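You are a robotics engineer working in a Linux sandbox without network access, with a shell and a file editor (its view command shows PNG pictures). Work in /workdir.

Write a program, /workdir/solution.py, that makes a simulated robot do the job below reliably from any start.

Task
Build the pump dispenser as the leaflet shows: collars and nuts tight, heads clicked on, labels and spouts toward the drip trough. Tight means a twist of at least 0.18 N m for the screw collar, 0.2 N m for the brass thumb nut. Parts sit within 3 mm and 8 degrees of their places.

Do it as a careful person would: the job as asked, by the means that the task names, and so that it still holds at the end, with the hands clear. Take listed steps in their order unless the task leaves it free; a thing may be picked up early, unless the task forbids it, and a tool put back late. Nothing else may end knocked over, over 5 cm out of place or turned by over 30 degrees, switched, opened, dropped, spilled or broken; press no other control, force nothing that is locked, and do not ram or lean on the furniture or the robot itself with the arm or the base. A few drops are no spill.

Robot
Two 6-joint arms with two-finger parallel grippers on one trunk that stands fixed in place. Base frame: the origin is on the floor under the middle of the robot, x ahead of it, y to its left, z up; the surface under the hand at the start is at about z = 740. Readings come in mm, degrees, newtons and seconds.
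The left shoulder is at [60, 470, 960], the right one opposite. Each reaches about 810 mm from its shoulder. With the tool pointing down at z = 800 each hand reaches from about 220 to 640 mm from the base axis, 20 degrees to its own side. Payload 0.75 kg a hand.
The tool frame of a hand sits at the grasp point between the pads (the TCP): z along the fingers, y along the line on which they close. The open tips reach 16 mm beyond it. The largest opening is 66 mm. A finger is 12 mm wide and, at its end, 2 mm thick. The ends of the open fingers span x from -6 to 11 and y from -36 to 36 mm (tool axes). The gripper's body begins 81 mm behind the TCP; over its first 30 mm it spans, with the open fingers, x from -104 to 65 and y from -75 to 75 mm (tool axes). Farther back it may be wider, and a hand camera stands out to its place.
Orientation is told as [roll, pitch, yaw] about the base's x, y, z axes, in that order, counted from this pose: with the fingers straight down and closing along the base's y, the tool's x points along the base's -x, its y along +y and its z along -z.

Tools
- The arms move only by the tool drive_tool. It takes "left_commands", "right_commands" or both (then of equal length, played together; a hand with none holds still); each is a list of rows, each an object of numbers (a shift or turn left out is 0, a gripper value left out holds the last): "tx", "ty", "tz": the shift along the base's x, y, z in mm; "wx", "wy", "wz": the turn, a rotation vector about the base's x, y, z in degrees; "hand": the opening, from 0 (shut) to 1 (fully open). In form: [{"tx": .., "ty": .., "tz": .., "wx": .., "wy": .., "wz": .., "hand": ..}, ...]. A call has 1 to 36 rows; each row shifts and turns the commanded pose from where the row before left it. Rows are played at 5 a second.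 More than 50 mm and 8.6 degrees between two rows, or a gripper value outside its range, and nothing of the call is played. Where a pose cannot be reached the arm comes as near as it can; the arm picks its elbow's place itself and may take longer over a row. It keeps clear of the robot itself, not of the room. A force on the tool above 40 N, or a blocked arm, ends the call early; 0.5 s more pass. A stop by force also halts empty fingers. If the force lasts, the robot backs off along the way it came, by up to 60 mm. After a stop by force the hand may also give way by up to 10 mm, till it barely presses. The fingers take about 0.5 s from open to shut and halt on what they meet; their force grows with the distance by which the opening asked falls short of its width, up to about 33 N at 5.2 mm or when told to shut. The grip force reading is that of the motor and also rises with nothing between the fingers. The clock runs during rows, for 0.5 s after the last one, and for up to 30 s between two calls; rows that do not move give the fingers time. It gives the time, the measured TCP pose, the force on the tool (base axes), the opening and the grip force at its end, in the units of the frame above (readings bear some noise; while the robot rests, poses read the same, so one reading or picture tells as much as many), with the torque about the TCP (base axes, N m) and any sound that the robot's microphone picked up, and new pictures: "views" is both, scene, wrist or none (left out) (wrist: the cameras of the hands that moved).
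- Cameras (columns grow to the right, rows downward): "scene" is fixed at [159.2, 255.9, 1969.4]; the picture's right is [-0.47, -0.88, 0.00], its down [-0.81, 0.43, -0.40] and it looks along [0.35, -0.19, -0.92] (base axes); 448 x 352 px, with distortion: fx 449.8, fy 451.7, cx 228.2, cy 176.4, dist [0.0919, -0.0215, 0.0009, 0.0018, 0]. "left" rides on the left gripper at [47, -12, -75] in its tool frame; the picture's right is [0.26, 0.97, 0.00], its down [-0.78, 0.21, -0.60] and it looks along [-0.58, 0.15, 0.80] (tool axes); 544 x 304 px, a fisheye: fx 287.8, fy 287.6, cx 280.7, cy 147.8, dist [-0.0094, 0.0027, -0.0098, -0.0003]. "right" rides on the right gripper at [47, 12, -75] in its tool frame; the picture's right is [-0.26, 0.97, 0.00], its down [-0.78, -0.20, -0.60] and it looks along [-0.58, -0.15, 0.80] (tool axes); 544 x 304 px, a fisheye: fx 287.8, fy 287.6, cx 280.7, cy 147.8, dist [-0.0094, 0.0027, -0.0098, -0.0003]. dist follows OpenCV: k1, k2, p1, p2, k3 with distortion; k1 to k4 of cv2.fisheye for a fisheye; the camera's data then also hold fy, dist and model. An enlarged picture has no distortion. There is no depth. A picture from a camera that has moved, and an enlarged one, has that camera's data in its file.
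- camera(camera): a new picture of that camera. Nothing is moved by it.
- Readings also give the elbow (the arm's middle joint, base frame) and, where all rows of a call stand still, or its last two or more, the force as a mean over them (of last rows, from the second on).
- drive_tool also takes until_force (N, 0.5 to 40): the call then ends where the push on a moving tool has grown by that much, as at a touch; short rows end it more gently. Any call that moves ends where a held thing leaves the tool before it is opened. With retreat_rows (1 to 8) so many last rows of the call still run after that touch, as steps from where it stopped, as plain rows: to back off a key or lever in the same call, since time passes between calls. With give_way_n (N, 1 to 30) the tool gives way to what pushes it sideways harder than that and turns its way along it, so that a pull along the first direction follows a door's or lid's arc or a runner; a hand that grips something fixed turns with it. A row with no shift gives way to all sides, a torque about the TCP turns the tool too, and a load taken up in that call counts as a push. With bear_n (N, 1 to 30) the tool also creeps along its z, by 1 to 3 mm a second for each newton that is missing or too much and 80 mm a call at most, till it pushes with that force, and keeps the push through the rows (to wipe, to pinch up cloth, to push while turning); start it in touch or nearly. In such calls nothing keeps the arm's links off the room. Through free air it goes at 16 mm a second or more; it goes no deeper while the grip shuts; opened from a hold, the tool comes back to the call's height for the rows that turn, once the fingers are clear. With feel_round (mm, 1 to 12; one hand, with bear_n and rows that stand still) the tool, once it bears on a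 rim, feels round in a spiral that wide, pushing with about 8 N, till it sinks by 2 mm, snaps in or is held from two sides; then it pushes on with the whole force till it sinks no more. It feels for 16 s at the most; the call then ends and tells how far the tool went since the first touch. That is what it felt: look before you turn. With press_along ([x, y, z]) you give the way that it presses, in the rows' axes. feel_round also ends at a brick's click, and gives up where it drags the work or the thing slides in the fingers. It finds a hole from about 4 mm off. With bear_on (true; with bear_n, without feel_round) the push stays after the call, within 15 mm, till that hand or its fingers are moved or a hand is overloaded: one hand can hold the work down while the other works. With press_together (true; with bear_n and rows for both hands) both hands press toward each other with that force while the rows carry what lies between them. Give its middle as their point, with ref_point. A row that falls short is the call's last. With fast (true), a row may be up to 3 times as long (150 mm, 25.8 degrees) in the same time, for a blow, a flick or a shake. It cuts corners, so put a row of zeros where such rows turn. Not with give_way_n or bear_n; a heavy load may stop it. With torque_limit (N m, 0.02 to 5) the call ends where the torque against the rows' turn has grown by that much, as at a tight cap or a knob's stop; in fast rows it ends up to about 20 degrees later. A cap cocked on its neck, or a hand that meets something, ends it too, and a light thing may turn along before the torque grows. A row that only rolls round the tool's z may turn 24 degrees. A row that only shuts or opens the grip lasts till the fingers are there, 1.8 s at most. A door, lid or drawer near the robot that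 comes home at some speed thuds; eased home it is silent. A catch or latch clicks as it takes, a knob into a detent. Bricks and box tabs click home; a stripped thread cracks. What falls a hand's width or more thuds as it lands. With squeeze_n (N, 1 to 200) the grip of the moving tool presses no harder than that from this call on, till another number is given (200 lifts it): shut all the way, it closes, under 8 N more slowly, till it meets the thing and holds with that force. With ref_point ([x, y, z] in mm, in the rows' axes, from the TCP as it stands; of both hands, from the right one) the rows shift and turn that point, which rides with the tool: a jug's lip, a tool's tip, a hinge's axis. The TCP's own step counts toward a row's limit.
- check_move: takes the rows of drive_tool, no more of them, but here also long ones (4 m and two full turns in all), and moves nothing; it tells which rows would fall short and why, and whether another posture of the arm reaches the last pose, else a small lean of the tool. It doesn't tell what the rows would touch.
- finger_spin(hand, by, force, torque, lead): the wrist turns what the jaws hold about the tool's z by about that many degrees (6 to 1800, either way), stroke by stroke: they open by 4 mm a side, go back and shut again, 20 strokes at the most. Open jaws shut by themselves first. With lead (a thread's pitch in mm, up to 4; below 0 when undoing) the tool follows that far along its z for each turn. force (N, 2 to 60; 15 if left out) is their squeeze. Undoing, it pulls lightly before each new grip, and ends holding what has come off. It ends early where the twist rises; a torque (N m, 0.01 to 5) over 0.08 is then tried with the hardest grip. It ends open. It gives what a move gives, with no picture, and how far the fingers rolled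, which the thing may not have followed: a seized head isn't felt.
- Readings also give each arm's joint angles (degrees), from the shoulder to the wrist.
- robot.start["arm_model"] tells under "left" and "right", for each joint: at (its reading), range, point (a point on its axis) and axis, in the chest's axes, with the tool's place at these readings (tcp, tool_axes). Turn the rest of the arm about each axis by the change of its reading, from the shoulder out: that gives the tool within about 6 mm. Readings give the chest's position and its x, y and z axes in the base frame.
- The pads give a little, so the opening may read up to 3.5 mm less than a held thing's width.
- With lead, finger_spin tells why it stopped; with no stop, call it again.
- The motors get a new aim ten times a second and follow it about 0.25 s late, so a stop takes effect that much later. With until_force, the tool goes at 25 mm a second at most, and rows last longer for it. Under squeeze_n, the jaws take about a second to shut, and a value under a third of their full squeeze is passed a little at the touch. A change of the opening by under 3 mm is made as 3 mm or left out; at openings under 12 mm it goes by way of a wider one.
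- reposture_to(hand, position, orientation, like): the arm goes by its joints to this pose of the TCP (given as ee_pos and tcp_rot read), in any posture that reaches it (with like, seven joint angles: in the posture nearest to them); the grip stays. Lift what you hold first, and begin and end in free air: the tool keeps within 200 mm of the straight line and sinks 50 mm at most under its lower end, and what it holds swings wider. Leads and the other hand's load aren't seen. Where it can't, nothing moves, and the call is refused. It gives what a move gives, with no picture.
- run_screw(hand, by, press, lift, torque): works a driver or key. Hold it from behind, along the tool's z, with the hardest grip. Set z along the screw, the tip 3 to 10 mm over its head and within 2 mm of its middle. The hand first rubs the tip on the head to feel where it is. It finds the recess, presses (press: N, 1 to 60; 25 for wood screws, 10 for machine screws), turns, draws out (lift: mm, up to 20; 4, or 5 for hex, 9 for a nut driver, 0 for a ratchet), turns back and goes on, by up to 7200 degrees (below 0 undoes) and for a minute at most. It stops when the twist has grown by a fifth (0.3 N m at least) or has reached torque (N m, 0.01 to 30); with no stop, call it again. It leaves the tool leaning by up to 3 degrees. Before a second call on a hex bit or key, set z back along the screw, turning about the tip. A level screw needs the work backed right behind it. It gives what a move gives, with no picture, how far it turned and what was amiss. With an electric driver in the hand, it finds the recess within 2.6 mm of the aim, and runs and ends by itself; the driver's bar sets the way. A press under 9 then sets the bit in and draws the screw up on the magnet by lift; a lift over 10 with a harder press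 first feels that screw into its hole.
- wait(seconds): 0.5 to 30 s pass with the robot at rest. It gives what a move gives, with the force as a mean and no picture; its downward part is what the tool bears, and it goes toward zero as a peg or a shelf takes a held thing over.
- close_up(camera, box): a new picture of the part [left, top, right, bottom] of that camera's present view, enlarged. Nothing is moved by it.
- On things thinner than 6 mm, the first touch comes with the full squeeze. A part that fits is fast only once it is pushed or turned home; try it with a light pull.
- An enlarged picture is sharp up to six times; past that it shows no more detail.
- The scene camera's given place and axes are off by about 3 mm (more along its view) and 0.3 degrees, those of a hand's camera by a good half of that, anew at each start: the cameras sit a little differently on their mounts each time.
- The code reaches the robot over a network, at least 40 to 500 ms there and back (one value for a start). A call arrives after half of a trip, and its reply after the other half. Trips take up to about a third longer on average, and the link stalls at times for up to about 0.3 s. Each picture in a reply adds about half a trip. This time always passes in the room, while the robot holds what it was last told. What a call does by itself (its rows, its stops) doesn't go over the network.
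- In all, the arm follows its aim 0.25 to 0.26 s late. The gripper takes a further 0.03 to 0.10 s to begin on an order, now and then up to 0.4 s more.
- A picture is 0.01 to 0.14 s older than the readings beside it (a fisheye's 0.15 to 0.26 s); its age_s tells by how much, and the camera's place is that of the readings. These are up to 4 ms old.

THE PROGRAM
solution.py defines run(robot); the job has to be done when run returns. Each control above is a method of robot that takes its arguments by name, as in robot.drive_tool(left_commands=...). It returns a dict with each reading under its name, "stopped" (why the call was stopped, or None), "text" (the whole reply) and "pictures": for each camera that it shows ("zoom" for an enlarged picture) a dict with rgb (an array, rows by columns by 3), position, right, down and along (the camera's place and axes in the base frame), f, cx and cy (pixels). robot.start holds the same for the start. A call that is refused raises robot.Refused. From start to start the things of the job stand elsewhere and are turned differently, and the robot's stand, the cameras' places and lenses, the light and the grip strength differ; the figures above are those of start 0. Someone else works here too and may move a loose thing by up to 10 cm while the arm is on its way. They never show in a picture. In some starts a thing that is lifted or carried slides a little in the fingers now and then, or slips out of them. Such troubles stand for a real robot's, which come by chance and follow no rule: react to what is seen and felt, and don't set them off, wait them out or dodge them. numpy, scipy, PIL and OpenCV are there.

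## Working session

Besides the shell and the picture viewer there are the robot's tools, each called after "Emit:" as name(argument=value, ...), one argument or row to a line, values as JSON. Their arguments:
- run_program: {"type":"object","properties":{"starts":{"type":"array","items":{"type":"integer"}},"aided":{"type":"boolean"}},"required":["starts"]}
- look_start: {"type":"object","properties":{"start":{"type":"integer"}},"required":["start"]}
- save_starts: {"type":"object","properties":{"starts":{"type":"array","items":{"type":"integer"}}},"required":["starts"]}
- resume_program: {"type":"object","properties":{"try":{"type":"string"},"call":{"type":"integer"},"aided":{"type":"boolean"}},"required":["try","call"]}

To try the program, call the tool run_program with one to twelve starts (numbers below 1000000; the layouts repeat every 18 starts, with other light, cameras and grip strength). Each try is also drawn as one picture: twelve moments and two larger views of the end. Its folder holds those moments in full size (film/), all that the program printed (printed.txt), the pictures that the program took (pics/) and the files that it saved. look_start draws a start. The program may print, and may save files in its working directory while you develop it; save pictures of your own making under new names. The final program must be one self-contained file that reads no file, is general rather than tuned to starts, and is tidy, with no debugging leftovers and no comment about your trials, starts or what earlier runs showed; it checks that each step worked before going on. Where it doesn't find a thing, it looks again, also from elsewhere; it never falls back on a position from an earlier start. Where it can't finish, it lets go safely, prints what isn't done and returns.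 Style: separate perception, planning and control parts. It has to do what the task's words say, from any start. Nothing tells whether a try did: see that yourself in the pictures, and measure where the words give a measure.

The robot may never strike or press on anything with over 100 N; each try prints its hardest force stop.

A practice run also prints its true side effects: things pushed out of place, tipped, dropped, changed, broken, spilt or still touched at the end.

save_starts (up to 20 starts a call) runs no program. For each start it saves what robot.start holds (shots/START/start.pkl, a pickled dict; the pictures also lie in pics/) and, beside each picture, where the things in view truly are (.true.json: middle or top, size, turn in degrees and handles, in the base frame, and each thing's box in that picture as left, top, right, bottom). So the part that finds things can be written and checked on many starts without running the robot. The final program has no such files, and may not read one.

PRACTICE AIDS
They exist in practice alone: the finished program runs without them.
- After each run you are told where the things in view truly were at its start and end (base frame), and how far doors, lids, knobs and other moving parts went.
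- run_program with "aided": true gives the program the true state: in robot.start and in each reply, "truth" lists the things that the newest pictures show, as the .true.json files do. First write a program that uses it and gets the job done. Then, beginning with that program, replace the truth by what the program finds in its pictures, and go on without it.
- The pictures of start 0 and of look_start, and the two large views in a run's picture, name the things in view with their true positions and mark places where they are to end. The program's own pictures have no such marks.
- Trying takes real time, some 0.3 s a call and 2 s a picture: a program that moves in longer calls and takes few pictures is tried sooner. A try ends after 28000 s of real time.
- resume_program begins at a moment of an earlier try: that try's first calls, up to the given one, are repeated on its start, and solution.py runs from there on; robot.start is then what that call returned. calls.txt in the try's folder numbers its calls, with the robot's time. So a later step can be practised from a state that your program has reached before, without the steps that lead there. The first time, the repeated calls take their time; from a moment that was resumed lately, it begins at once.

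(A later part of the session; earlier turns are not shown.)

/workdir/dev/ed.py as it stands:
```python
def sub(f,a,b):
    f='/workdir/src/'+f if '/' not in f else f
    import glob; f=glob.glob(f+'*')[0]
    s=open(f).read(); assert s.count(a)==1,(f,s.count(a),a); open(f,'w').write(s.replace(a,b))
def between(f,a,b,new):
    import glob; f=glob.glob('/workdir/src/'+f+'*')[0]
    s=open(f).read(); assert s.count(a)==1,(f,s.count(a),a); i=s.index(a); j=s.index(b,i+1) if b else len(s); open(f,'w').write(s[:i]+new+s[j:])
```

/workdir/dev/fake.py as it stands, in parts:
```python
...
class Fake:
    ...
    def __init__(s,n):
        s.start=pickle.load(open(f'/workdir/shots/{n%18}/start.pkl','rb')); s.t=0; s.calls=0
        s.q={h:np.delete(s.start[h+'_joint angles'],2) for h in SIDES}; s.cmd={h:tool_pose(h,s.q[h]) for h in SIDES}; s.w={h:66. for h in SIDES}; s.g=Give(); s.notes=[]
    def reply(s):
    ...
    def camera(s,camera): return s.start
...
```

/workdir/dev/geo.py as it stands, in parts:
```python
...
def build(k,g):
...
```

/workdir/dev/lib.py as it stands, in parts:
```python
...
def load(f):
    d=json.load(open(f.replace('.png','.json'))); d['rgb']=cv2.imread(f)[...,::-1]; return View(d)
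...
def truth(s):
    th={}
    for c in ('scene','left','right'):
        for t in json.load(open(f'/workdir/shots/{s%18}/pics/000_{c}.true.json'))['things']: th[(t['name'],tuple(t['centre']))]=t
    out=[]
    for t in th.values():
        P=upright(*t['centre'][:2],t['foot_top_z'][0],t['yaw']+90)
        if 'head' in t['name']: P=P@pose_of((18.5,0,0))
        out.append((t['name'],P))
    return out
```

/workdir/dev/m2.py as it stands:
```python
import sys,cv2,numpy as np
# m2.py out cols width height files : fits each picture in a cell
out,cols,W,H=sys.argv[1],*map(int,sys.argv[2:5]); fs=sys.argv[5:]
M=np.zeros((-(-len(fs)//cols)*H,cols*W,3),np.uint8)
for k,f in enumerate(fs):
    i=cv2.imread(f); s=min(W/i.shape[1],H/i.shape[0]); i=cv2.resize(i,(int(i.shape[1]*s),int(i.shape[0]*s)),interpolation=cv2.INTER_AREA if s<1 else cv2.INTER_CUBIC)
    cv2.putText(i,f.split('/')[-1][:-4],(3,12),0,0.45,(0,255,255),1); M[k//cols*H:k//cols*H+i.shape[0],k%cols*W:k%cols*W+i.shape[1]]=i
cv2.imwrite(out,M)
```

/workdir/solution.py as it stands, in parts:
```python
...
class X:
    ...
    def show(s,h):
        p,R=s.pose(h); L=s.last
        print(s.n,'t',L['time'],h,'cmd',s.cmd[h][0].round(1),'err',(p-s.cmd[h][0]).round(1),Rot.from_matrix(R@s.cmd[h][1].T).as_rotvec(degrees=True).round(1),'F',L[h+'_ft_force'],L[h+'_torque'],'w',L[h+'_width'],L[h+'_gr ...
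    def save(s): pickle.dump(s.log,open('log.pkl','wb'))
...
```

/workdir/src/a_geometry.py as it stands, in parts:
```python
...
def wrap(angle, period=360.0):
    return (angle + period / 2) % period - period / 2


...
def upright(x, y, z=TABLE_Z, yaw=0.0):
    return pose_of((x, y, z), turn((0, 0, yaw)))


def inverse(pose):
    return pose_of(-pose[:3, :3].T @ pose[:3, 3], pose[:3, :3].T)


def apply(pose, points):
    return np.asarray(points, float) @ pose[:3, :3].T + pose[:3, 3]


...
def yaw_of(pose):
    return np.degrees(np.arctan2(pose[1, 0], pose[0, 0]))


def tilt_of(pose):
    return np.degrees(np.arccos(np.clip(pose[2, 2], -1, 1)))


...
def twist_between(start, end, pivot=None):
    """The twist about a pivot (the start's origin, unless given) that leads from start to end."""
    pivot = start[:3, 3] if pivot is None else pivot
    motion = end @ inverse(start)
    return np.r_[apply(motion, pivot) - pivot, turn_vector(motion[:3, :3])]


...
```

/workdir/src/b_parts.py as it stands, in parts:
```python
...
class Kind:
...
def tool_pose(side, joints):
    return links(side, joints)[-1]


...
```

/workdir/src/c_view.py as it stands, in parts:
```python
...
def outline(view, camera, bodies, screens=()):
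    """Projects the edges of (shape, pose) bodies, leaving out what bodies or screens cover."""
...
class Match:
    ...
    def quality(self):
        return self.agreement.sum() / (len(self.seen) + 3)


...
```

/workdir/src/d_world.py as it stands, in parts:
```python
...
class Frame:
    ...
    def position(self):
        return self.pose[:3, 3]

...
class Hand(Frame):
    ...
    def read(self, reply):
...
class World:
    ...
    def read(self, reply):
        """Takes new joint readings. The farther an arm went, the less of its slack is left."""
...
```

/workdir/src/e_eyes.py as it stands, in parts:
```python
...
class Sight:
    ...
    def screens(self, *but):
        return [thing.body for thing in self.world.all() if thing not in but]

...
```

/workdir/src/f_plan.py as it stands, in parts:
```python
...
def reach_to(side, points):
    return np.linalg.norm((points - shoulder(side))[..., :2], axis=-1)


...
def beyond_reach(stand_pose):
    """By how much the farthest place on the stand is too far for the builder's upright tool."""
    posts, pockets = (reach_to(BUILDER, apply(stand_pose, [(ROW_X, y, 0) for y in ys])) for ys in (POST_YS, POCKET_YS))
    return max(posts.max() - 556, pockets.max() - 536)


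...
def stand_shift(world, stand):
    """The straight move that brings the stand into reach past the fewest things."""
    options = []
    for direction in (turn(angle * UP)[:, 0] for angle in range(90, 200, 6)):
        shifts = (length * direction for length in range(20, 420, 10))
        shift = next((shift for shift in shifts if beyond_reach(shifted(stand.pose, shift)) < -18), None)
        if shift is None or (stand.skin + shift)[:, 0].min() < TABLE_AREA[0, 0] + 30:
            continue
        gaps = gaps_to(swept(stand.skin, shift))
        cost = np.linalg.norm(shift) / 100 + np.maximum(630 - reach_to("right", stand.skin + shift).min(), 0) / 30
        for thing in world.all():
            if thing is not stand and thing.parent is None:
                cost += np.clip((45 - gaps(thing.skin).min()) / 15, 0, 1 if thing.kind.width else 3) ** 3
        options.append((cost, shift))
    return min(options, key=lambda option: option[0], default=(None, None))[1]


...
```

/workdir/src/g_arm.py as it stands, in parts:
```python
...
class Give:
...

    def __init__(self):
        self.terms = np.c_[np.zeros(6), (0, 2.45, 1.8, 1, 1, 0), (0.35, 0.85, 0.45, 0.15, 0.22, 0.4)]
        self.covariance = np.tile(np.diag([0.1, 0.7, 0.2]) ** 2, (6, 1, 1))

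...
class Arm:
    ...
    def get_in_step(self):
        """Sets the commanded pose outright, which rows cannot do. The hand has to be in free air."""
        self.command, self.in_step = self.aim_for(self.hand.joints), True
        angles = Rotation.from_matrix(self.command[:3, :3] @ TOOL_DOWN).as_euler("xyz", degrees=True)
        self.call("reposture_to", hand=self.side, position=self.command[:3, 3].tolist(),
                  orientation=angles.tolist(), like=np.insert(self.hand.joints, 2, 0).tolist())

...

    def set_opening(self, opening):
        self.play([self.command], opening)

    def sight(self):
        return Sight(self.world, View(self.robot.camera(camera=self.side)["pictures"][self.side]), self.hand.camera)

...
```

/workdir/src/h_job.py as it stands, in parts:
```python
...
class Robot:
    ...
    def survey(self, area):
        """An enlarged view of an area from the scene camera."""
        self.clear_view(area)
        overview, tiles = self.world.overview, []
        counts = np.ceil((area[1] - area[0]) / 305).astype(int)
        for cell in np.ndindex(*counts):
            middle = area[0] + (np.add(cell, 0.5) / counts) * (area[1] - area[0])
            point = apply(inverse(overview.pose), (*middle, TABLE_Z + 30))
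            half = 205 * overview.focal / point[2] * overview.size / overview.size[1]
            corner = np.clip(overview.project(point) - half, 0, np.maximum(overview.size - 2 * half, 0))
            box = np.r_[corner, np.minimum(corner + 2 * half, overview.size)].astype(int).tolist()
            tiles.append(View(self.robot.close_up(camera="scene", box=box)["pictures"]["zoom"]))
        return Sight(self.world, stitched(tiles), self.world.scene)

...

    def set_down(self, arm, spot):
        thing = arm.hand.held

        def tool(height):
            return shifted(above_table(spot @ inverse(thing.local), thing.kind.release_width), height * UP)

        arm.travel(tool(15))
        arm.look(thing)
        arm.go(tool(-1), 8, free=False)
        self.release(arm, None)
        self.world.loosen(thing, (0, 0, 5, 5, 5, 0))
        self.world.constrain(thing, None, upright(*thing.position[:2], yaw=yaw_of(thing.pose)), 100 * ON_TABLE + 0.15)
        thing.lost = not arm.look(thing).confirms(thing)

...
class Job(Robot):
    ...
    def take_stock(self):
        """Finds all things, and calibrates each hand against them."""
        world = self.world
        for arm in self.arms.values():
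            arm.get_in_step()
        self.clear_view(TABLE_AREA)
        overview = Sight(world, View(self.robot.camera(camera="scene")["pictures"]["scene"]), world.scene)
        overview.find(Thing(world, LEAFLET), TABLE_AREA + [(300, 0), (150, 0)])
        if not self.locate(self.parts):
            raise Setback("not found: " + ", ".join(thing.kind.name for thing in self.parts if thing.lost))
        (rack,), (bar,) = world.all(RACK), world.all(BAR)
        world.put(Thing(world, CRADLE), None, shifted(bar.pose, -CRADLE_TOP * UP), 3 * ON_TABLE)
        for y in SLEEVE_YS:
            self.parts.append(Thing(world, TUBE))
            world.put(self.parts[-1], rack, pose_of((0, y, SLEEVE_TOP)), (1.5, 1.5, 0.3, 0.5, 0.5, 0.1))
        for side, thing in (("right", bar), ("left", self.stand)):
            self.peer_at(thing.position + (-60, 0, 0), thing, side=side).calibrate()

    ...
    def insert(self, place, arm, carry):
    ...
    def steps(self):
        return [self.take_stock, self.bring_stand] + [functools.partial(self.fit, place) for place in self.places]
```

```bash
cd /workdir && cat > dev/foot.py <<'E'

# ---------------------------------------------------------------- development harness
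import pickle, time, os, traceback
np.set_printoptions(suppress=True, linewidth=200, precision=1)
_L = dict(n=0, t=0, job=None, step=0, truth=None)
os.makedirs('ov', exist_ok=True); os.makedirs('ck', exist_ok=True)
def log(*a):
    with open('log.txt', 'a') as f: print(f"{_L['n']:4d} {_L['t']:5.0f}", *a, file=f)
def short(t): return t.kind.name.split()[0 if t.kind in FLASKS else -1][:5]
class _Proxy:
    def __init__(s, r): s._r = r; s.start = r.start; s.Refused = r.Refused
    def __getattr__(s, name):
        def f(**k):
            try: r = getattr(s._r, name)(**k)
            except s.Refused as e: log('REFUSED', name, e); raise
            _L['n'] += 1; _L['t'] = r.get('time', _L['t']); _L['last'] = r if 'time' in r else _L.get('last')
            if r.get('truth'): _L['truth'] = r['truth']
            with open('replies.pkl', 'ab') as o: pickle.dump((_L['n'], name, k, {a: b for a, b in r.items() if a != 'pictures'}), o)
            extra = [l for l in r['text'].split('\n') if l and not l.startswith(('left_', 'right_', 'time', 'chest', 'left joints', 'right joints', 'stops so', 'truth'))]
            if extra and name not in ('camera', 'close_up'): log('  >', name, {a: b for a, b in k.items() if 'comm' not in a and name != 'reposture_to'} or '', ' | '.join(extra)[:330])
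            return r
        return f
_G = {k: v for k, v in globals().items() if isinstance(v, Kind) or isinstance(v, type) and v.__module__ == Kind.__module__}
class _P(pickle.Pickler):
    def persistent_id(s, o):
        if isinstance(o, _Proxy): return 'robot'
        if isinstance(o, (Kind, type)): return next((k for k, v in _G.items() if v is o), None)
def checkpoint(name, *args):
    with open(f"ck/{_L['n']}.pkl", 'wb') as f: _P(f).dump((_L['job'], _L['step'], name, args))
def hook(cls, name, before=None, after=None):
    old = getattr(cls, name, None)
    if old is None: return
    def new(s, *a, **k):
        x = before(s, *a, **k) if before else None
        r = old(s, *a, **k)
        if after: after(s, r, x, *a, **k)
        return r
    setattr(cls, name, new)
def _overlay(sight, s=2):
    v = sight.view; im = cv2.resize(v.rgb[..., ::-1], None, fx=s, fy=s, interpolation=cv2.INTER_CUBIC)
    for t, q in sight.quality.items():
        if t.lost: continue
        seen = outline(v, sight.camera.pose, [t.body], sight.screens(t))
        for p in seen.pixels: cv2.circle(im, tuple(np.round(((p + .5) * s - .5) * 16).astype(int)), 12, (0, 255, 0) if q > .5 else (0, 0, 255), -1, cv2.LINE_AA, 4)
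    cv2.imwrite(f"ov/{_L['n']:03d}.jpg", im)
def _pre(s, *w):
    ov, s.world.overview = s.world.overview, None; lab, s.view.lab = s.view.lab, None
    with open(f"ck/s{_L['n']}.pkl", 'wb') as f: _P(f).dump((s, w))
    s.world.overview, s.view.lab = ov, lab
    return time.process_time(), {t: inverse(s.camera.pose) @ t.pose for t in w}
def _post(s, r, x, *w):
    o = ''
    for t in dict.fromkeys(w):
        d = twist_between(s.camera.pose @ x[1][t], t.pose)
        o += f" {short(t)} {s.quality.get(t, -1):.2f} d{np.linalg.norm(d[:3]):.1f}/{np.linalg.norm(d[3:]):.1f}"
    log(f'  look {time.process_time() - x[0]:.1f}s', o, '|', ' '.join(f'{short(t)[:3]}{q * 100:.0f}' for t, q in s.quality.items() if t not in w)); _overlay(s)
hook(Sight, 'track', _pre, _post)
hook(Sight, 'find', None, lambda s, r, x, t, *a: (log('  find', short(t), f'{s.quality[t]:.2f}', t.position.round(), round(yaw_of(t.pose)), round(tilt_of(t.pose))) if _L['step'] or not r else 0, _overlay(s, 1)))
hook(Sight, 'calibrate', lambda s: s.camera.local, lambda s, r, x: log('  mount', twist_between(x, s.camera.local)))
def _went(s, r, x, postures, pace=45, opening=None, free=True, **k):
    e = twist_between(tool_pose(s.side, postures[-1]), tool_pose(s.side, s.hand.joints)); d = np.linalg.norm(s.hand.position - x)
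    log(f"  move {s.side[0]} {d:.0f}{'' if free else ' touch'} err", e, '' if free else _L['last'][s.side + '_ft_force'])
hook(Arm, 'follow', lambda s, *a, **k: s.hand.position, _went)
hook(Arm, 'set_opening', None, lambda s, r, x, o: log('  opening', o, s.hand.opening, _L['last'][s.side + '_gripper_force']))
hook(Robot, 'pick', lambda s, c: log('PICK', c.hand.side, short(c.thing), c.thing.position.round(), f'cost {c.cost:.1f} tilt {180 - tilt_of(c.grip):.0f}'))
hook(Robot, 'set_down', lambda s, a, p: log('SETDOWN', p[:2, 3]))
hook(Robot, 'drag', lambda s, st, d: log('DRAG', d.hand.side, st.position, round(yaw_of(st.pose)), d.shift, f'tilt {180 - tilt_of(d.hook):.0f} y {d.hook[1, 3]:.0f}'), lambda s, r, x, st, d: log('  stand', st.position, round(yaw_of(st.pose)), round(beyond_reach(st.pose))))
hook(Setback, '__init__', lambda s, *a: log('SETBACK', *a))
def _off(place, thing): return twist_between(np.eye(4), inverse(place.pose) @ thing.pose)
for _n in ('insert', 'finish'):
    hook(Job, _n, lambda s, *a, n=_n: (log(n.upper(), short(a[0]), 'ck', _off(a[0], a[2].thing)[:3] if n == 'finish' else ''), checkpoint(n, *a)))
def _truth(place):
    T = {}
    for t in _L['truth'] or []: T.setdefault(t['name'], []).append(t)
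    st = T.get('dispenser stand')
    if st:
        P = inverse(upright(*st[0]['centre'][:2], yaw=st[0]['yaw'] + 90))
        for n in T:
            if place.kind.name in n: log('  truth', [(apply(P, t['centre'])[:2].round(1).tolist(), t['foot_top_z'], round(wrap(t['yaw'] - st[0]['yaw']))) for t in T[n] if np.linalg.norm(apply(P, t['centre'])[:2]) < 125])
def run(robot):
    robot = _Proxy(robot); name = None
    if CFG.get('resume'):
        class U(pickle.Unpickler):
            def persistent_load(s, k): return robot if k == 'robot' else _G[k]
        job, first, name, args = U(open(CFG['resume'], 'rb')).load(); _L['n'] = CFG['call']; _L['last'] = robot.start
        log('resumed; drift', [np.abs(np.delete(robot.start[h + '_joint angles'], 2) - job.world.hands[h].joints).max().round(2) for h in SIDES]); job.world.read(robot.start)
    else: job, first = Job(robot), 0
    _L['job'] = job
    hook(Job, 'attempt', lambda s, *a: None)
    try:
        for i, step in enumerate(job.steps()):
            if i < first or i in CFG.get('skip', ()): continue
            _L['step'] = i; log('STEP', i, 'ck'); checkpoint(None)
            if i > CFG.get('until', 99): break
            if name and i == first:
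                try: getattr(job, name)(*args); step = None
                except Setback:
                    if CFG.get('strict'): raise
            if step: job.attempt(step) if hasattr(job, 'attempt') and not CFG.get('strict') else step()
            if 2 <= i < 2 + len(job.places): p = job.places[i - 2]; log('DONE', short(p), _off(p, p.thing)); _truth(p)
    except Exception as e:
        log(traceback.format_exc()[-700:] if not isinstance(e, Setback) else 'GAVE UP'); print('FAILED', repr(e))
    if hasattr(job, 'wind_up') and 'until' not in CFG: job.wind_up()
    log('END', *[f'{h.side} {h.calibration}' for h in job.world.hands.values()])
E
cat > dev/mk.py <<'E'
# mk.py final | mk.py [resume=folder:call] [until=n] [skip=a,b] [strict=1] [extra=file]
import sys,glob
src=''.join(open(f).read() for f in sorted(glob.glob('/workdir/src/*.py')))
if sys.argv[1:]==['final']: open('/workdir/solution.py','w').write(src.rstrip()+'\n'); sys.exit()
c=dict(a.split('=') for a in sys.argv[1:]); extra=open(c.pop('extra')).read() if 'extra' in c else ''
if 'resume' in c: f,n=c['resume'].split(':'); c['resume']=glob.glob(f'/workdir/runs/{f}*')[0]+f'/ck/{n}.pkl'; c['call']=int(n); open(c['resume'])
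if 'until' in c: c['until']=int(c['until'])
if 'skip' in c: c['skip']=[int(x) for x in c['skip'].split(',')]
s=src+f'CFG={c!r}\n'+open('/workdir/dev/foot.py').read()+extra; compile(s,'s','exec'); open('/workdir/solution.py','w').write(s)
E
python - <<'E'
import sys; sys.path.insert(0,'dev')
from ed import *
sub('f_','np.maximum(630 - reach_to("right", stand.skin + shift).min(), 0) / 30','np.maximum(600 - reach_to("right", stand.skin + shift).min(), 0) / 40')
E
export OMP_NUM_THREADS=1 OPENBLAS_NUM_THREADS=1; python dev/fake.py 2 | cut -c1-300; python dev/mk.py until=3
```

```text
== 2  L:cond(0.3 t0)  >525,490  L:trou(0.2 t0)  >315,50  DRAG left c2.0 y-3 t8 [-111.  100.]  L:trou(6.3 t0)   ! ['stand 0.6', 'stand -3.0']  L:sham(0.6 t0)    L:cond(0.3 t0)    L:body(0.3 t0)    L:tube(3.5 t20)    L:tube(3.6 t20)    L:tube(3.9 t28)    R:coll(0.7 t0)  >315,0  R:coll(0.3 t0)  >265,60
   sim 720s calls 316 cpu 24s
```

Emit:
run_program(
  starts=[2,4],
  aided=true,
)

```text
start 2: the program ran to its end; ended at 157 s after 105 calls; force stops 0; side effects: none; picture: runs/011_start2/film.png
truly, at the start (base frame, mm): dispenser stand middle [519.0, 119.0, 812.0], turned -85.0 degrees; drip trough middle [387.0, 90.0, 749.0], turned -62.0 degrees; shampoo flask middle [548.0, 372.0, 793.0], turned -76.0 degrees; dip tube middle [646.0, 431.0, 821.0], turned -89.0 degrees; conditioner flask middle [333.0, 358.0, 793.0], turned -67.0 degrees; dip tube middle [647.0, 371.0, 821.0], turned -89.0 degrees; body wash flask middle [386.0, 490.0, 793.0], turned -52.0 degrees; dip tube middle [648.0, 311.0, 821.0], turned -89.0 degrees; locking bar middle [637.0, -196.0, 762.0], turned -76.0 degrees; screw collar middle [400.0, -96.0, 748.0], turned -71.0 degrees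; pump head middle [482.0, -94.0, 751.0], turned -93.0 degrees; screw collar middle [413.0, -165.0, 748.0], turned -80.0 degrees; pump head middle [481.0, -164.0, 751.0], turned -87.0 degrees; screw collar middle [487.0, -212.0, 748.0], turned -85.0 degrees; pump head middle [551.0, -210.0, 751.0], turned -80.0 degrees; brass thumb nut middle [419.0, -253.0, 747.0], turned -47.0 degrees
truly, at the end (base frame, mm): dispenser stand middle [422.0, 211.0, 812.0], turned -80.0 degrees; drip trough middle [389.0, 205.0, 759.0], turned -80.0 degrees; shampoo flask middle [432.0, 279.0, 803.0], turned -80.0 degrees; dip tube middle [646.0, 431.0, 821.0], turned -89.0 degrees; conditioner flask middle [259.0, 268.0, 793.0], turned -85.0 degrees; dip tube middle [647.0, 371.0, 821.0], turned -89.0 degrees; body wash flask middle [386.0, 490.0, 793.0], turned -52.0 degrees; dip tube middle [648.0, 311.0, 821.0], turned -89.0 degrees; locking bar middle [637.0, -196.0, 762.0], turned -76.0 degrees; screw collar middle [400.0, -96.0, 748.0], turned -71.0 degrees; pump head middle [482.0, -94.0, 751.0], turned -93.0 degrees; screw collar middle [413.0, -165.0, 748.0], turned -80.0 degrees; pump head middle [481.0, -164.0, 751.0], turned -87.0 degrees; screw collar middle [487.0, -212.0, 748.0], turned -85.0 degrees; pump head middle [551.0, -210.0, 751.0], turned -80.0 degrees; brass thumb nut middle [419.0, -253.0, 747.0], turned -47.0 degrees

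start 4: the program ran to its end; ended at 314 s after 163 calls; force stops 0; side effects: none; picture: runs/011_start4/film.png
truly, at the start (base frame, mm): dispenser stand middle [580.0, 42.0, 812.0], turned -122.0 degrees; drip trough middle [393.0, 44.0, 749.0], turned -84.0 degrees; shampoo flask middle [374.0, 191.0, 793.0], turned -100.0 degrees; dip tube middle [596.0, 430.0, 821.0], turned -103.0 degrees; conditioner flask middle [564.0, 234.0, 793.0], turned -72.0 degrees; dip tube middle [582.0, 372.0, 821.0], turned -103.0 degrees; body wash flask middle [336.0, 383.0, 793.0], turned -79.0 degrees; dip tube middle [568.0, 313.0, 821.0], turned -103.0 degrees; locking bar middle [602.0, -252.0, 762.0], turned -82.0 degrees; screw collar middle [376.0, -132.0, 748.0], turned -83.0 degrees; pump head middle [519.0, -137.0, 751.0], turned -95.0 degrees; screw collar middle [445.0, -146.0, 748.0], turned -71.0 degrees; pump head middle [473.0, -209.0, 751.0], turned -104.0 degrees; screw collar middle [329.0, -241.0, 748.0], turned -73.0 degrees; pump head middle [513.0, -309.0, 751.0], turned -106.0 degrees; brass thumb nut middle [450.0, -362.0, 747.0], turned -94.0 degrees
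truly, at the end (base frame, mm): dispenser stand middle [430.0, 168.0, 812.0], turned -129.0 degrees; drip trough middle [404.0, 189.0, 759.0], turned 50.0 degrees; shampoo flask middle [488.0, 205.0, 803.0], turned -129.0 degrees; dip tube middle [596.0, 430.0, 821.0], turned -103.0 degrees; conditioner flask middle [561.0, 555.0, 793.0], turned -72.0 degrees; dip tube middle [582.0, 372.0, 821.0], turned -103.0 degrees; body wash flask middle [336.0, 383.0, 793.0], turned -79.0 degrees; dip tube middle [568.0, 313.0, 821.0], turned -103.0 degrees; locking bar middle [602.0, -252.0, 762.0], turned -82.0 degrees; screw collar middle [376.0, -132.0, 748.0], turned -83.0 degrees; pump head middle [519.0, -137.0, 751.0], turned -95.0 degrees; screw collar middle [445.0, -146.0, 748.0], turned -71.0 degrees; pump head middle [473.0, -209.0, 751.0], turned -104.0 degrees; screw collar middle [329.0, -241.0, 748.0], turned -73.0 degrees; pump head middle [513.0, -309.0, 751.0], turned -106.0 degrees; brass thumb nut middle [450.0, -362.0, 747.0], turned -94.0 degrees
```

```bash
cd /workdir; cut -c1-150 runs/011_start2/log.txt
```

```text
   0     0 STEP 0 ck
   3     4   move l 232 err [-0.5  1.2  2.6 -0.2 -0.6 -0.3] 
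   4     9   move r 568 err [-0.6  1.   2.5 -0.3 -0.6  0.4] 
  14    18   move r 482 err [ 0.3 -0.8 -2.6 -0.3  0.5 -0.2] 
  15    18   look 1.9s  bar 0.92 d20.0/3.3 | sta80 tro90 lea96 col88 hea95 hea93 hea94 nut85
  15    18   mount [-0.6 -0.6  2.1 -0.   0.   0. ]
  16    23   move r 286 err [-0.3 -1.   0.6 -0.2 -0.1 -0. ] 
  17    26   move l 293 err [ 0.9  0.4 -3.   0.3  0.1  0.4] 
  18    26   look 2.7s  stand 0.72 d12.7/3.1 | rac78 tro91 sha79 bar78 lea97 tub74 tub72
  18    26   mount [-2.5 -0.5  0.8  0.  -0.   0. ]
  18    26 STEP 1 ck
  18    26 PICK left troug [389.  96. 740.] cost 0.2 tilt 0
  19    32   move l 105 err [ 0.3  0.6  0.4 -0.1  0.3  0.4] 
  20    34   move l 128 err [-0.4 -0.2  0.2  0.3  0.  -0.4] 
  21    34   look 0.6s  troug 0.95 d6.6/0.6 | sta69 col79 col77 hea84 hea84
  22    36   move l 16 err [-0.9 -1.5  0.8 -0.2  0.1 -0.4] 
  23    36   look 0.1s  troug 0.94 d0.4/0.1 | sta68 col84 col70 hea83
  24    38   move l 11 err [-1.  -0.7 -1.1  0.   0.1  0.2] 
  25    38   look 0.1s  troug 0.93 d0.4/0.1 | sta67 col69
  26    40   move l 2 err [-0.7 -0.5  0.6  0.2  0.2  0. ] 
  27    40   look 0.1s  troug 0.94 d0.1/0.1 | sta68 col73 col70
  28    42   opening 0 31.8 32.6
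  29    43   move l 20 err [ 0.   0.8 -4.7  0.1 -0.  -0. ] 
  29    43 SETDOWN [275.  20.]
  30    46   move l 135 err [ 0.4  0.7  0.3  0.2  0.1 -0. ] 
  31    46   look 0.2s  troug 0.94 d0.1/0.2 | sta75 col88
  32    48   move l 16 touch err [ 0.2  0.1  1.1  0.1  0.1 -0. ] [1.0, 0.4, 4.9]
  33    49   opening 40 39.8 0.0
  34    51   move l 19 err [-0.3  0.5 -2.1  0.2  0.1  0. ] 
  35    51   look 0.3s  troug 0.95 d0.6/0.2 | sta80 col92 col74
  35    51 PICK left condi [339. 358. 740.] cost 0.3 tilt 0
  36    56   move l 364 err [-0.2 -0.9  2.1 -0.2 -0.5 -0.1] 
  37    57   move l 20 err [-0.5  0.6 -1.5  0.2  0.2  0.2] 
  38    57   look 0.7s  condi 0.70 d2.5/2.0 | sta70 rac84 tro65 sha78 bod75 lea88
  39    60   move l 20 err [-0.4  1.4 -1.3  0.2  0.1 -0.2] 
  40    60   look 0.1s  condi 0.71 d0.3/0.3 | sta64 rac82 tro76 sha91 bod83 lea88
  41    62   move l 13 err [-0.9 -0.6 -0.7 -0.2  0.   0.2] 
  42    62   look 0.1s  condi 0.67 d0.2/0.2 | sta62 rac81 tro66 sha95 bod85 lea88
  43    63   opening 0 22.6 32.0
  44    65   move l 26 err [ 0.5 -0.5  0.6 -0.2 -0.2  0.2] 
  44    65 SETDOWN [265. 270.]
  45    68   move l 115 err [-1.   1.  -0.3  0.1  0.1  0.1] 
  46    68   look 0.3s  condi 0.73 d1.1/0.7 | sta69 bod78
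  47    70   move l 15 touch err [-0.2  0.   0.9  0.2 -0.   0. ] [-0.7, 0.4, 9.3]
  48    72   opening 31 30.6 0.1
  49    74   move l 29 err [-0.  -1.2  0.9 -0.2  0.2 -0.1] 
  50    74   look 0.5s  condi 0.74 d0.5/0.7 | sta70 bod80
  50    74 DRAG left [523.3 117.9 740.2] 4 [-104.    93.7    0. ] tilt 8 y -3
  51    78   move l 321 err [ 0.3 -0.5  1.9  0.1 -0.1  0. ] 
  52    80   move l 94 err [ 0.4  1.3  3.  -0.2 -0.5 -0.1] 
  53    80   look 0.6s  stand 0.67 d1.9/0.5 | lea96 col86 col89 hea69 hea90
  54    83   move l 56 err [-1.1  1.2  0.2  0.1  0.   0.2] 
  55    87   move l 148 touch err [ 12.  -13.8  12.6  -2.1  -2.7  -0.1] [14.7, -13.2, 1.2]
  56    89   move l 18 touch err [ 1.8  0.3 -0.2 -0.1 -0.1  0.1] [-4.7, 5.1, 4.1]
  57    91   move l 52 err [-0.6  0.2 -2.8  0.2  0.4  0.2] 
  58    91   look 0.9s  stand 0.56 d15.0/6.0 | rac72 tro85 sha88 tub44 col81
  58    91   stand [429.9 199.4 740.3] 10 2
  58    91 DRAG left [429.9 199.4 740.3] 10 [-3.1 29.8  0. ] tilt 8 y -4
  59    96   move l 15 err [0.4 1.7 0.3 0.1 0.1 0.3] 
  60    96   look 0.5s  stand 0.69 d0.9/0.3 | rac60 tro88 lea90
  61    98   move l 55 err [-0.7 -0.2 -0.6 -0.   0.1  0.1] 
  62   101   move l 29 touch err [ -4.6 -28.4   7.5  -1.6  -1.5  -2.2] [6.7, -15.1, -1.5]
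  63   102   move l 13 touch err [ 0.8 -0.3 -0.1 -0.1 -0.1 -0.1] [-5.8, 3.4, 1.2]
  64   104   move l 53 err [ 0.1 -0.7 -1.7  0.1  0.3 -0.3] 
  65   104   look 0.5s  stand 0.69 d8.0/0.3 | rac74 tro93 lea90
  65   104   stand [427.2 210.5 740.2] 11 -7
  65   104 STEP 2 ck
  65   104 PICK left troug [275.  22. 740.] cost 6.2 tilt 0
  66   108   move l 280 err [-0.1 -0.5  0.9 -0.4 -0.  -0.1] 
  67   110   move l 130 err [ 0.7  1.6 -0.5  0.2 -0.1 -0.2] 
  68   110   look 0.4s  troug 0.95 d1.2/0.8 | sta83 col91 col73
  69   113   move l 20 err [-0.5 -0.6  0.7 -0.1 -0.1 -0. ] 
  70   113   look 0.1s  troug 0.95 d0.3/0.2 | sta79 col83 col75
  71   115   move l 10 err [-0.7 -0.6 -0.3 -0.   0.1 -0. ] 
  72   115   look 0.0s  troug 0.94 d0.4/0.1 | sta71 col89
  73   116   opening 0 31.8 32.0
  74   118   move l 23 err [-0.9  0.3 -2.4  0.2  0.3  0.1] 
  74   118 INSERT troug ck 
  75   122   move l 221 err [ 0.2  0.6 -0.8 -0.1  0.1  0.2] 
  76   122   look 0.5s  troug 0.86 d0.3/0.4 stand 0.74 d2.5/0.9 | 
  77   124   move l 5 err [-0.2 -0.5  0.7 -0.2 -0.3  0.1] 
  78   124   look 0.0s  troug 0.93 d0.1/0.0 stand 0.68 d0.4/0.1 | 
  79   125   move l 1 err [ 0.3 -0.   0.1 -0.1 -0.  -0.5] 
  80   125   look 0.0s  troug 0.94 d0.0/0.0 stand 0.68 d0.1/0.1 | 
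  81   127   move l 9 touch err [-0.1  0.3  1.9  0.1  0.2 -0.1] [-0.8, 1.9, 5.6]
  82   127   look 0.0s  troug 0.90 d0.1/0.1 stand 0.65 d0.2/0.1 | 
  82   127 FINISH troug ck [-0.1  0.3  0.4]
  83   128   opening 40 39.6 0.1
  84   130   move l 23 err [ 0.7 -0.1  0.7  0.1 -0.1  0. ] 
  85   130   look 0.6s  troug 0.90 d1.2/0.9 stand 0.69 d0.3/0.1 | col78
  85   130 DONE troug [ 0.   1.8  0.7 -0.6 -0.3 -0.3]
  85   130   truth [([-33.5, -0.2], [750.0, 768.0], 0)]
  85   130 STEP 3 ck
  85   130 PICK left shamp [554. 371. 740.] cost 0.4 tilt 0
  86   134   move l 267 err [-0.5 -0.1  1.3  0.3 -0.1 -0.3] 
  87   136   move l 44 err [-0.4 -0.1 -0.1 -0.2 -0.  -0.1] 
  88   136   look 0.6s  shamp 0.88 d2.0/0.6 | sta75 rac67 tro77 con83 bar81 lea95 tub69 tub54 hea83
  89   139   move l 20 err [0.  0.2 2.  0.1 0.  0.3] 
  90   139   look 0.1s  shamp 0.83 d0.2/0.0 | sta72 rac68 tro72 lea93 tub77
  91   141   move l 16 err [-0.5 -1.2 -0.4 -0.3  0.3 -0.3] 
  92   141   look 0.1s  shamp 0.80 d0.5/0.0 | sta72 rac68 tro73 lea92 tub83
  93   143   move l 1 err [-0.2 -0.5 -0.  -0.   0.2 -0.1] 
  94   143   look 0.1s  shamp 0.81 d0.8/0.1 | sta67 rac66 tro74 lea91 tub85
  95   144   opening 0 23.2 31.7
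  96   146   move l 22 err [-0.   0.6 -3.4  0.1  0.1 -0.1] 
  96   146 INSERT shamp ck 
  97   149   move l 154 err [ 0.4 -1.1  1.1 -0.1  0.   0.1] 
  98   149   look 0.8s  shamp 0.82 d0.5/0.4 stand 0.64 d0.6/0.3 | rac70 tro66 con67 bar79 tub72 hea82 hea78 hea86
  99   152   move l 7 err [ 0.5  0.1  1.  -0.1 -0.1  0. ] 
 100   152   look 0.1s  shamp 0.81 d0.1/0.0 stand 0.68 d0.6/0.1 | rac70 tro71 con62 bar77 tub72 hea84 hea70 hea80
 101   154   move l 38 touch err [ 0.3 -0.2  2.7 -0.2 -0.1  0. ] [-0.1, -1.3, 6.3]
 102   154   look 0.1s  shamp 0.78 d0.1/0.1 stand 0.73 d0.3/0.2 | rac69 tro40 con85 hea73 hea55
 102   154 FINISH shamp ck [ 0.4 -0.7  1.2]
 103   156   opening 31 31.2 0.0
 104   157   move l 27 err [ 0.2  0.4 -0.1  0.  -0.2 -0. ] 
 105   157   look 0.8s  shamp 0.79 d0.5/0.7 stand 0.66 d0.2/0.2 | rac67 tro77 con71 bar72 tub74 hea64 hea72
 105   157 DONE shamp [ 0.1 -0.3  0.7  0.4  0.5 -0.1]
 105   157   truth [([21.7, 65.2], [750.0, 856.0], 0)]
 105   157 STEP 4 ck
 105   157 END left [ 1.  -0.2  0.1 -2.  -2.3 -1.   0.   0.5 -0.5  0.2  0.4  0. ] right [-1.5  0.  -0.4  2.9  0.5 -1.4  0.   0.  -0.3 -0.   0.   0. ]
```

View /workdir/runs/011_start2/film.png

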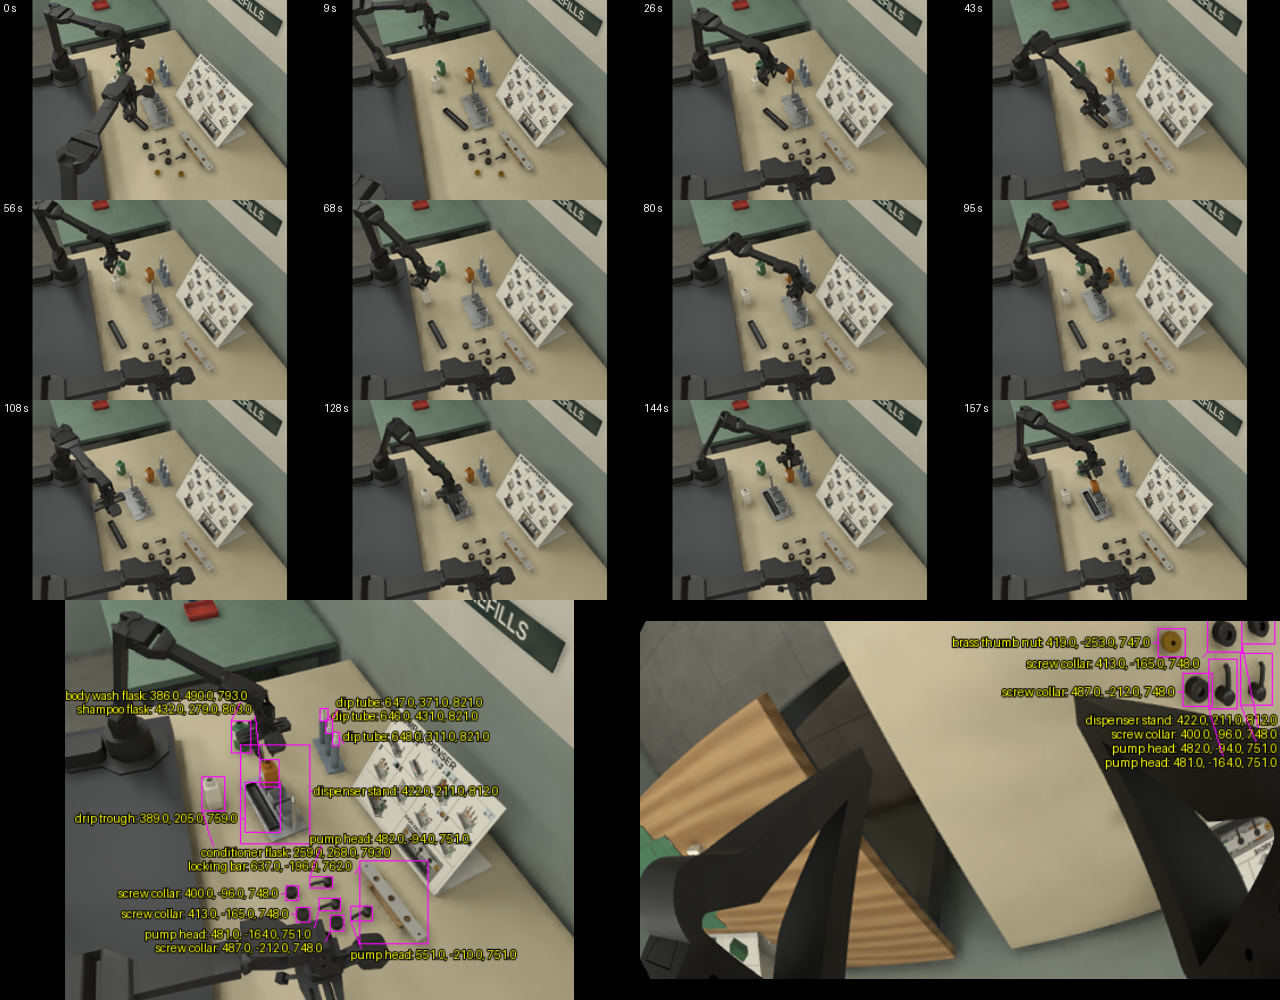

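```bash
cd /workdir && grep -v ' look\|move [lr] [0-9]* err\|opening' runs/011_start4/log.txt | cut -c1-150; grep -c . runs/011_start4/calls.txt; ls -la --time-style=full-iso runs/011_start4/ov | sed -n '4p;$p'; python dev/m2.py view/a.png 2 816 456 runs/011_start2/ov/{027,058,082,100}.jpg
```

```text
   0     0 STEP 0 ck
  15    20   mount [-0.1 -0.1  1.4 -0.  -0.   0. ]
  18    30   mount [-1.3  0.3 -2.2 -0.  -0.   0. ]
  18    30 STEP 1 ck
  18    30 PICK left shamp [372. 189. 740.] cost 0.2 tilt 0
  27    47 SETDOWN [465. 430.]
  30    54   move l 16 touch err [ 2.  -1.4  0.9  0.1 -0.4 -0.1] [5.1, 1.1, 7.6]
  33    57 PICK left condi [563. 230. 740.] cost 0.4 tilt 0
  42    73 SETDOWN [565. 550.]
  45    81   move l 14 touch err [-0.5 -0.5  2.4  0.2  0.3 -0.1] [0.4, -0.2, 3.5]
  48    84 PICK left troug [390.  40. 740.] cost 0.5 tilt 0
  57   101 SETDOWN [345. 530.]
  60   109   move l 15 touch err [-1.8 -1.4  0.7  0.   0.3 -0.1] [-0.5, -1.8, 10.0]
  63   113 DRAG left [576.6  34.4 740.1] -33 [-97.1  70.5   0. ] tilt 40 y 0
  68   128   move l 145 touch err [-1.3 -0.7 -0.4 -0.   0.4 -0.3] [5.3, -5.3, -5.3]
  69   130   move l 9 touch err [-1.6 -0.6  0.2  0.2  0.2 -0.6] [-3.4, 3.1, 3.9]
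  71   132   stand [466.4 113.1 740.1] -33 41
  74   140   find stand 0.73 [574.  36. 740.] -32 0
  74   140 DRAG left [574.3  35.9 740. ] -32 [-161.8  117.6    0. ] tilt 40 y -66
  79   156   move l 226 touch err [-2.2 -1.  -0.9  0.   0.5 -0.3] [4.1, -5.4, -4.3]
  80   158   move l 8 touch err [-2.5  0.6 -1.6  0.4  0.6 -0.5] [-3.8, 4.8, 3.8]
  82   160   stand [398.3 161.  740. ] -32 -40
  85   168   find stand 0.58 [562.  44. 740.] -36 0
  85   168 DRAG left [562.1  43.5 740. ] -36 [-145.6  105.8    0. ] tilt 32 y 1
  92   185   move l 203 touch err [-1.1 -0.8 -1.4 -0.1  0.5 -0.2] [5.1, -4.0, -4.3]
  93   187   move l 9 touch err [-2.3 -1.1 -1.1  0.1  0.5 -0.6] [-4.0, 4.6, 2.7]
  95   189   stand [406.  154.8 740.1] -36 -34
  98   196   find stand 0.75 [560.  45. 740.] -36 0
  98   196 DRAG left [560.4  44.7 740. ] -36 [-145.6  105.8    0. ] tilt 32 y 1
 103   212   move l 207 touch err [-2.5  0.2 -0.7 -0.   0.6 -0.4] [4.9, -4.2, -5.1]
 104   214   move l 8 touch err [-2.8  0.6 -0.9  0.2  0.3 -0.6] [-3.9, 5.2, 2.8]
 106   216   stand [400.3 159.6 740. ] -36 -42
 109   224   find stand 0.67 [555.  49. 740.] -36 0
 109   224 DRAG left [554.6  49.4 740. ] -36 [-126.3  113.8    0. ] tilt 24 y -0
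 114   239   move l 185 touch err [ 7.4 -7.5  8.5 -1.3 -1.7 -0.1] [12.6, -10.4, -3.3]
 115   241   move l 13 touch err [-1.3  0.4 -0.7 -0.   0.3 -0.2] [-5.7, 4.8, 2.6]
 117   243   stand [427.6 163.5 740.1] -40 -30
 117   243 STEP 2 ck
 117   243 PICK left troug [342. 529. 740.] cost 6.6 tilt 0
 128   262 INSERT troug ck 
 135   274   move l 7 touch err [ 0.7  0.1  2.7 -0.  -0.3 -0.3] [0.9, -1.1, 5.4]
 136   274 FINISH troug ck [0.5 0.4 1.3]
 139   278 DONE troug [ -0.5  -0.6   2.5   0.6   1.4 179.6]
 139   278   truth [([-33.4, -0.0], [750.0, 768.0], 179)]
 139   278 STEP 3 ck
 139   278 PICK left shamp [469. 425. 740.] cost 0.4 tilt 0
 148   293 INSERT shamp ck 
 159   309   move l 35 touch err [-0.4  0.2  3.3 -0.1  0.2  0. ] [-0.3, -0.6, 4.1]
 160   309 FINISH shamp ck [-0.6 -0.6  1.4]
 163   314 DONE shamp [-1.9 -1.3  0.7 -0.6  1.  -0.5]
 163   314   truth [([21.8, 65.3], [750.0, 856.0], 0)]
 163   314 STEP 4 ck
 163   314 END left [ 1.1 -0.6  0.5 -0.5 -2.3  2.8  0.   0.5 -0.1  2.8 -1.5  0. ] right [-0.9 -0.4  0.2  1.6  1.1 -2.5  0.  -0.7  0.2  0.   0.  -0. ]
163
-rw-r--r-- 1 agent agent  39689 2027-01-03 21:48:07.757506180 +0000 005.jpg
-rw-r--r-- 1 agent agent 129704 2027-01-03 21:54:00.322972575 +0000 163.jpg
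```

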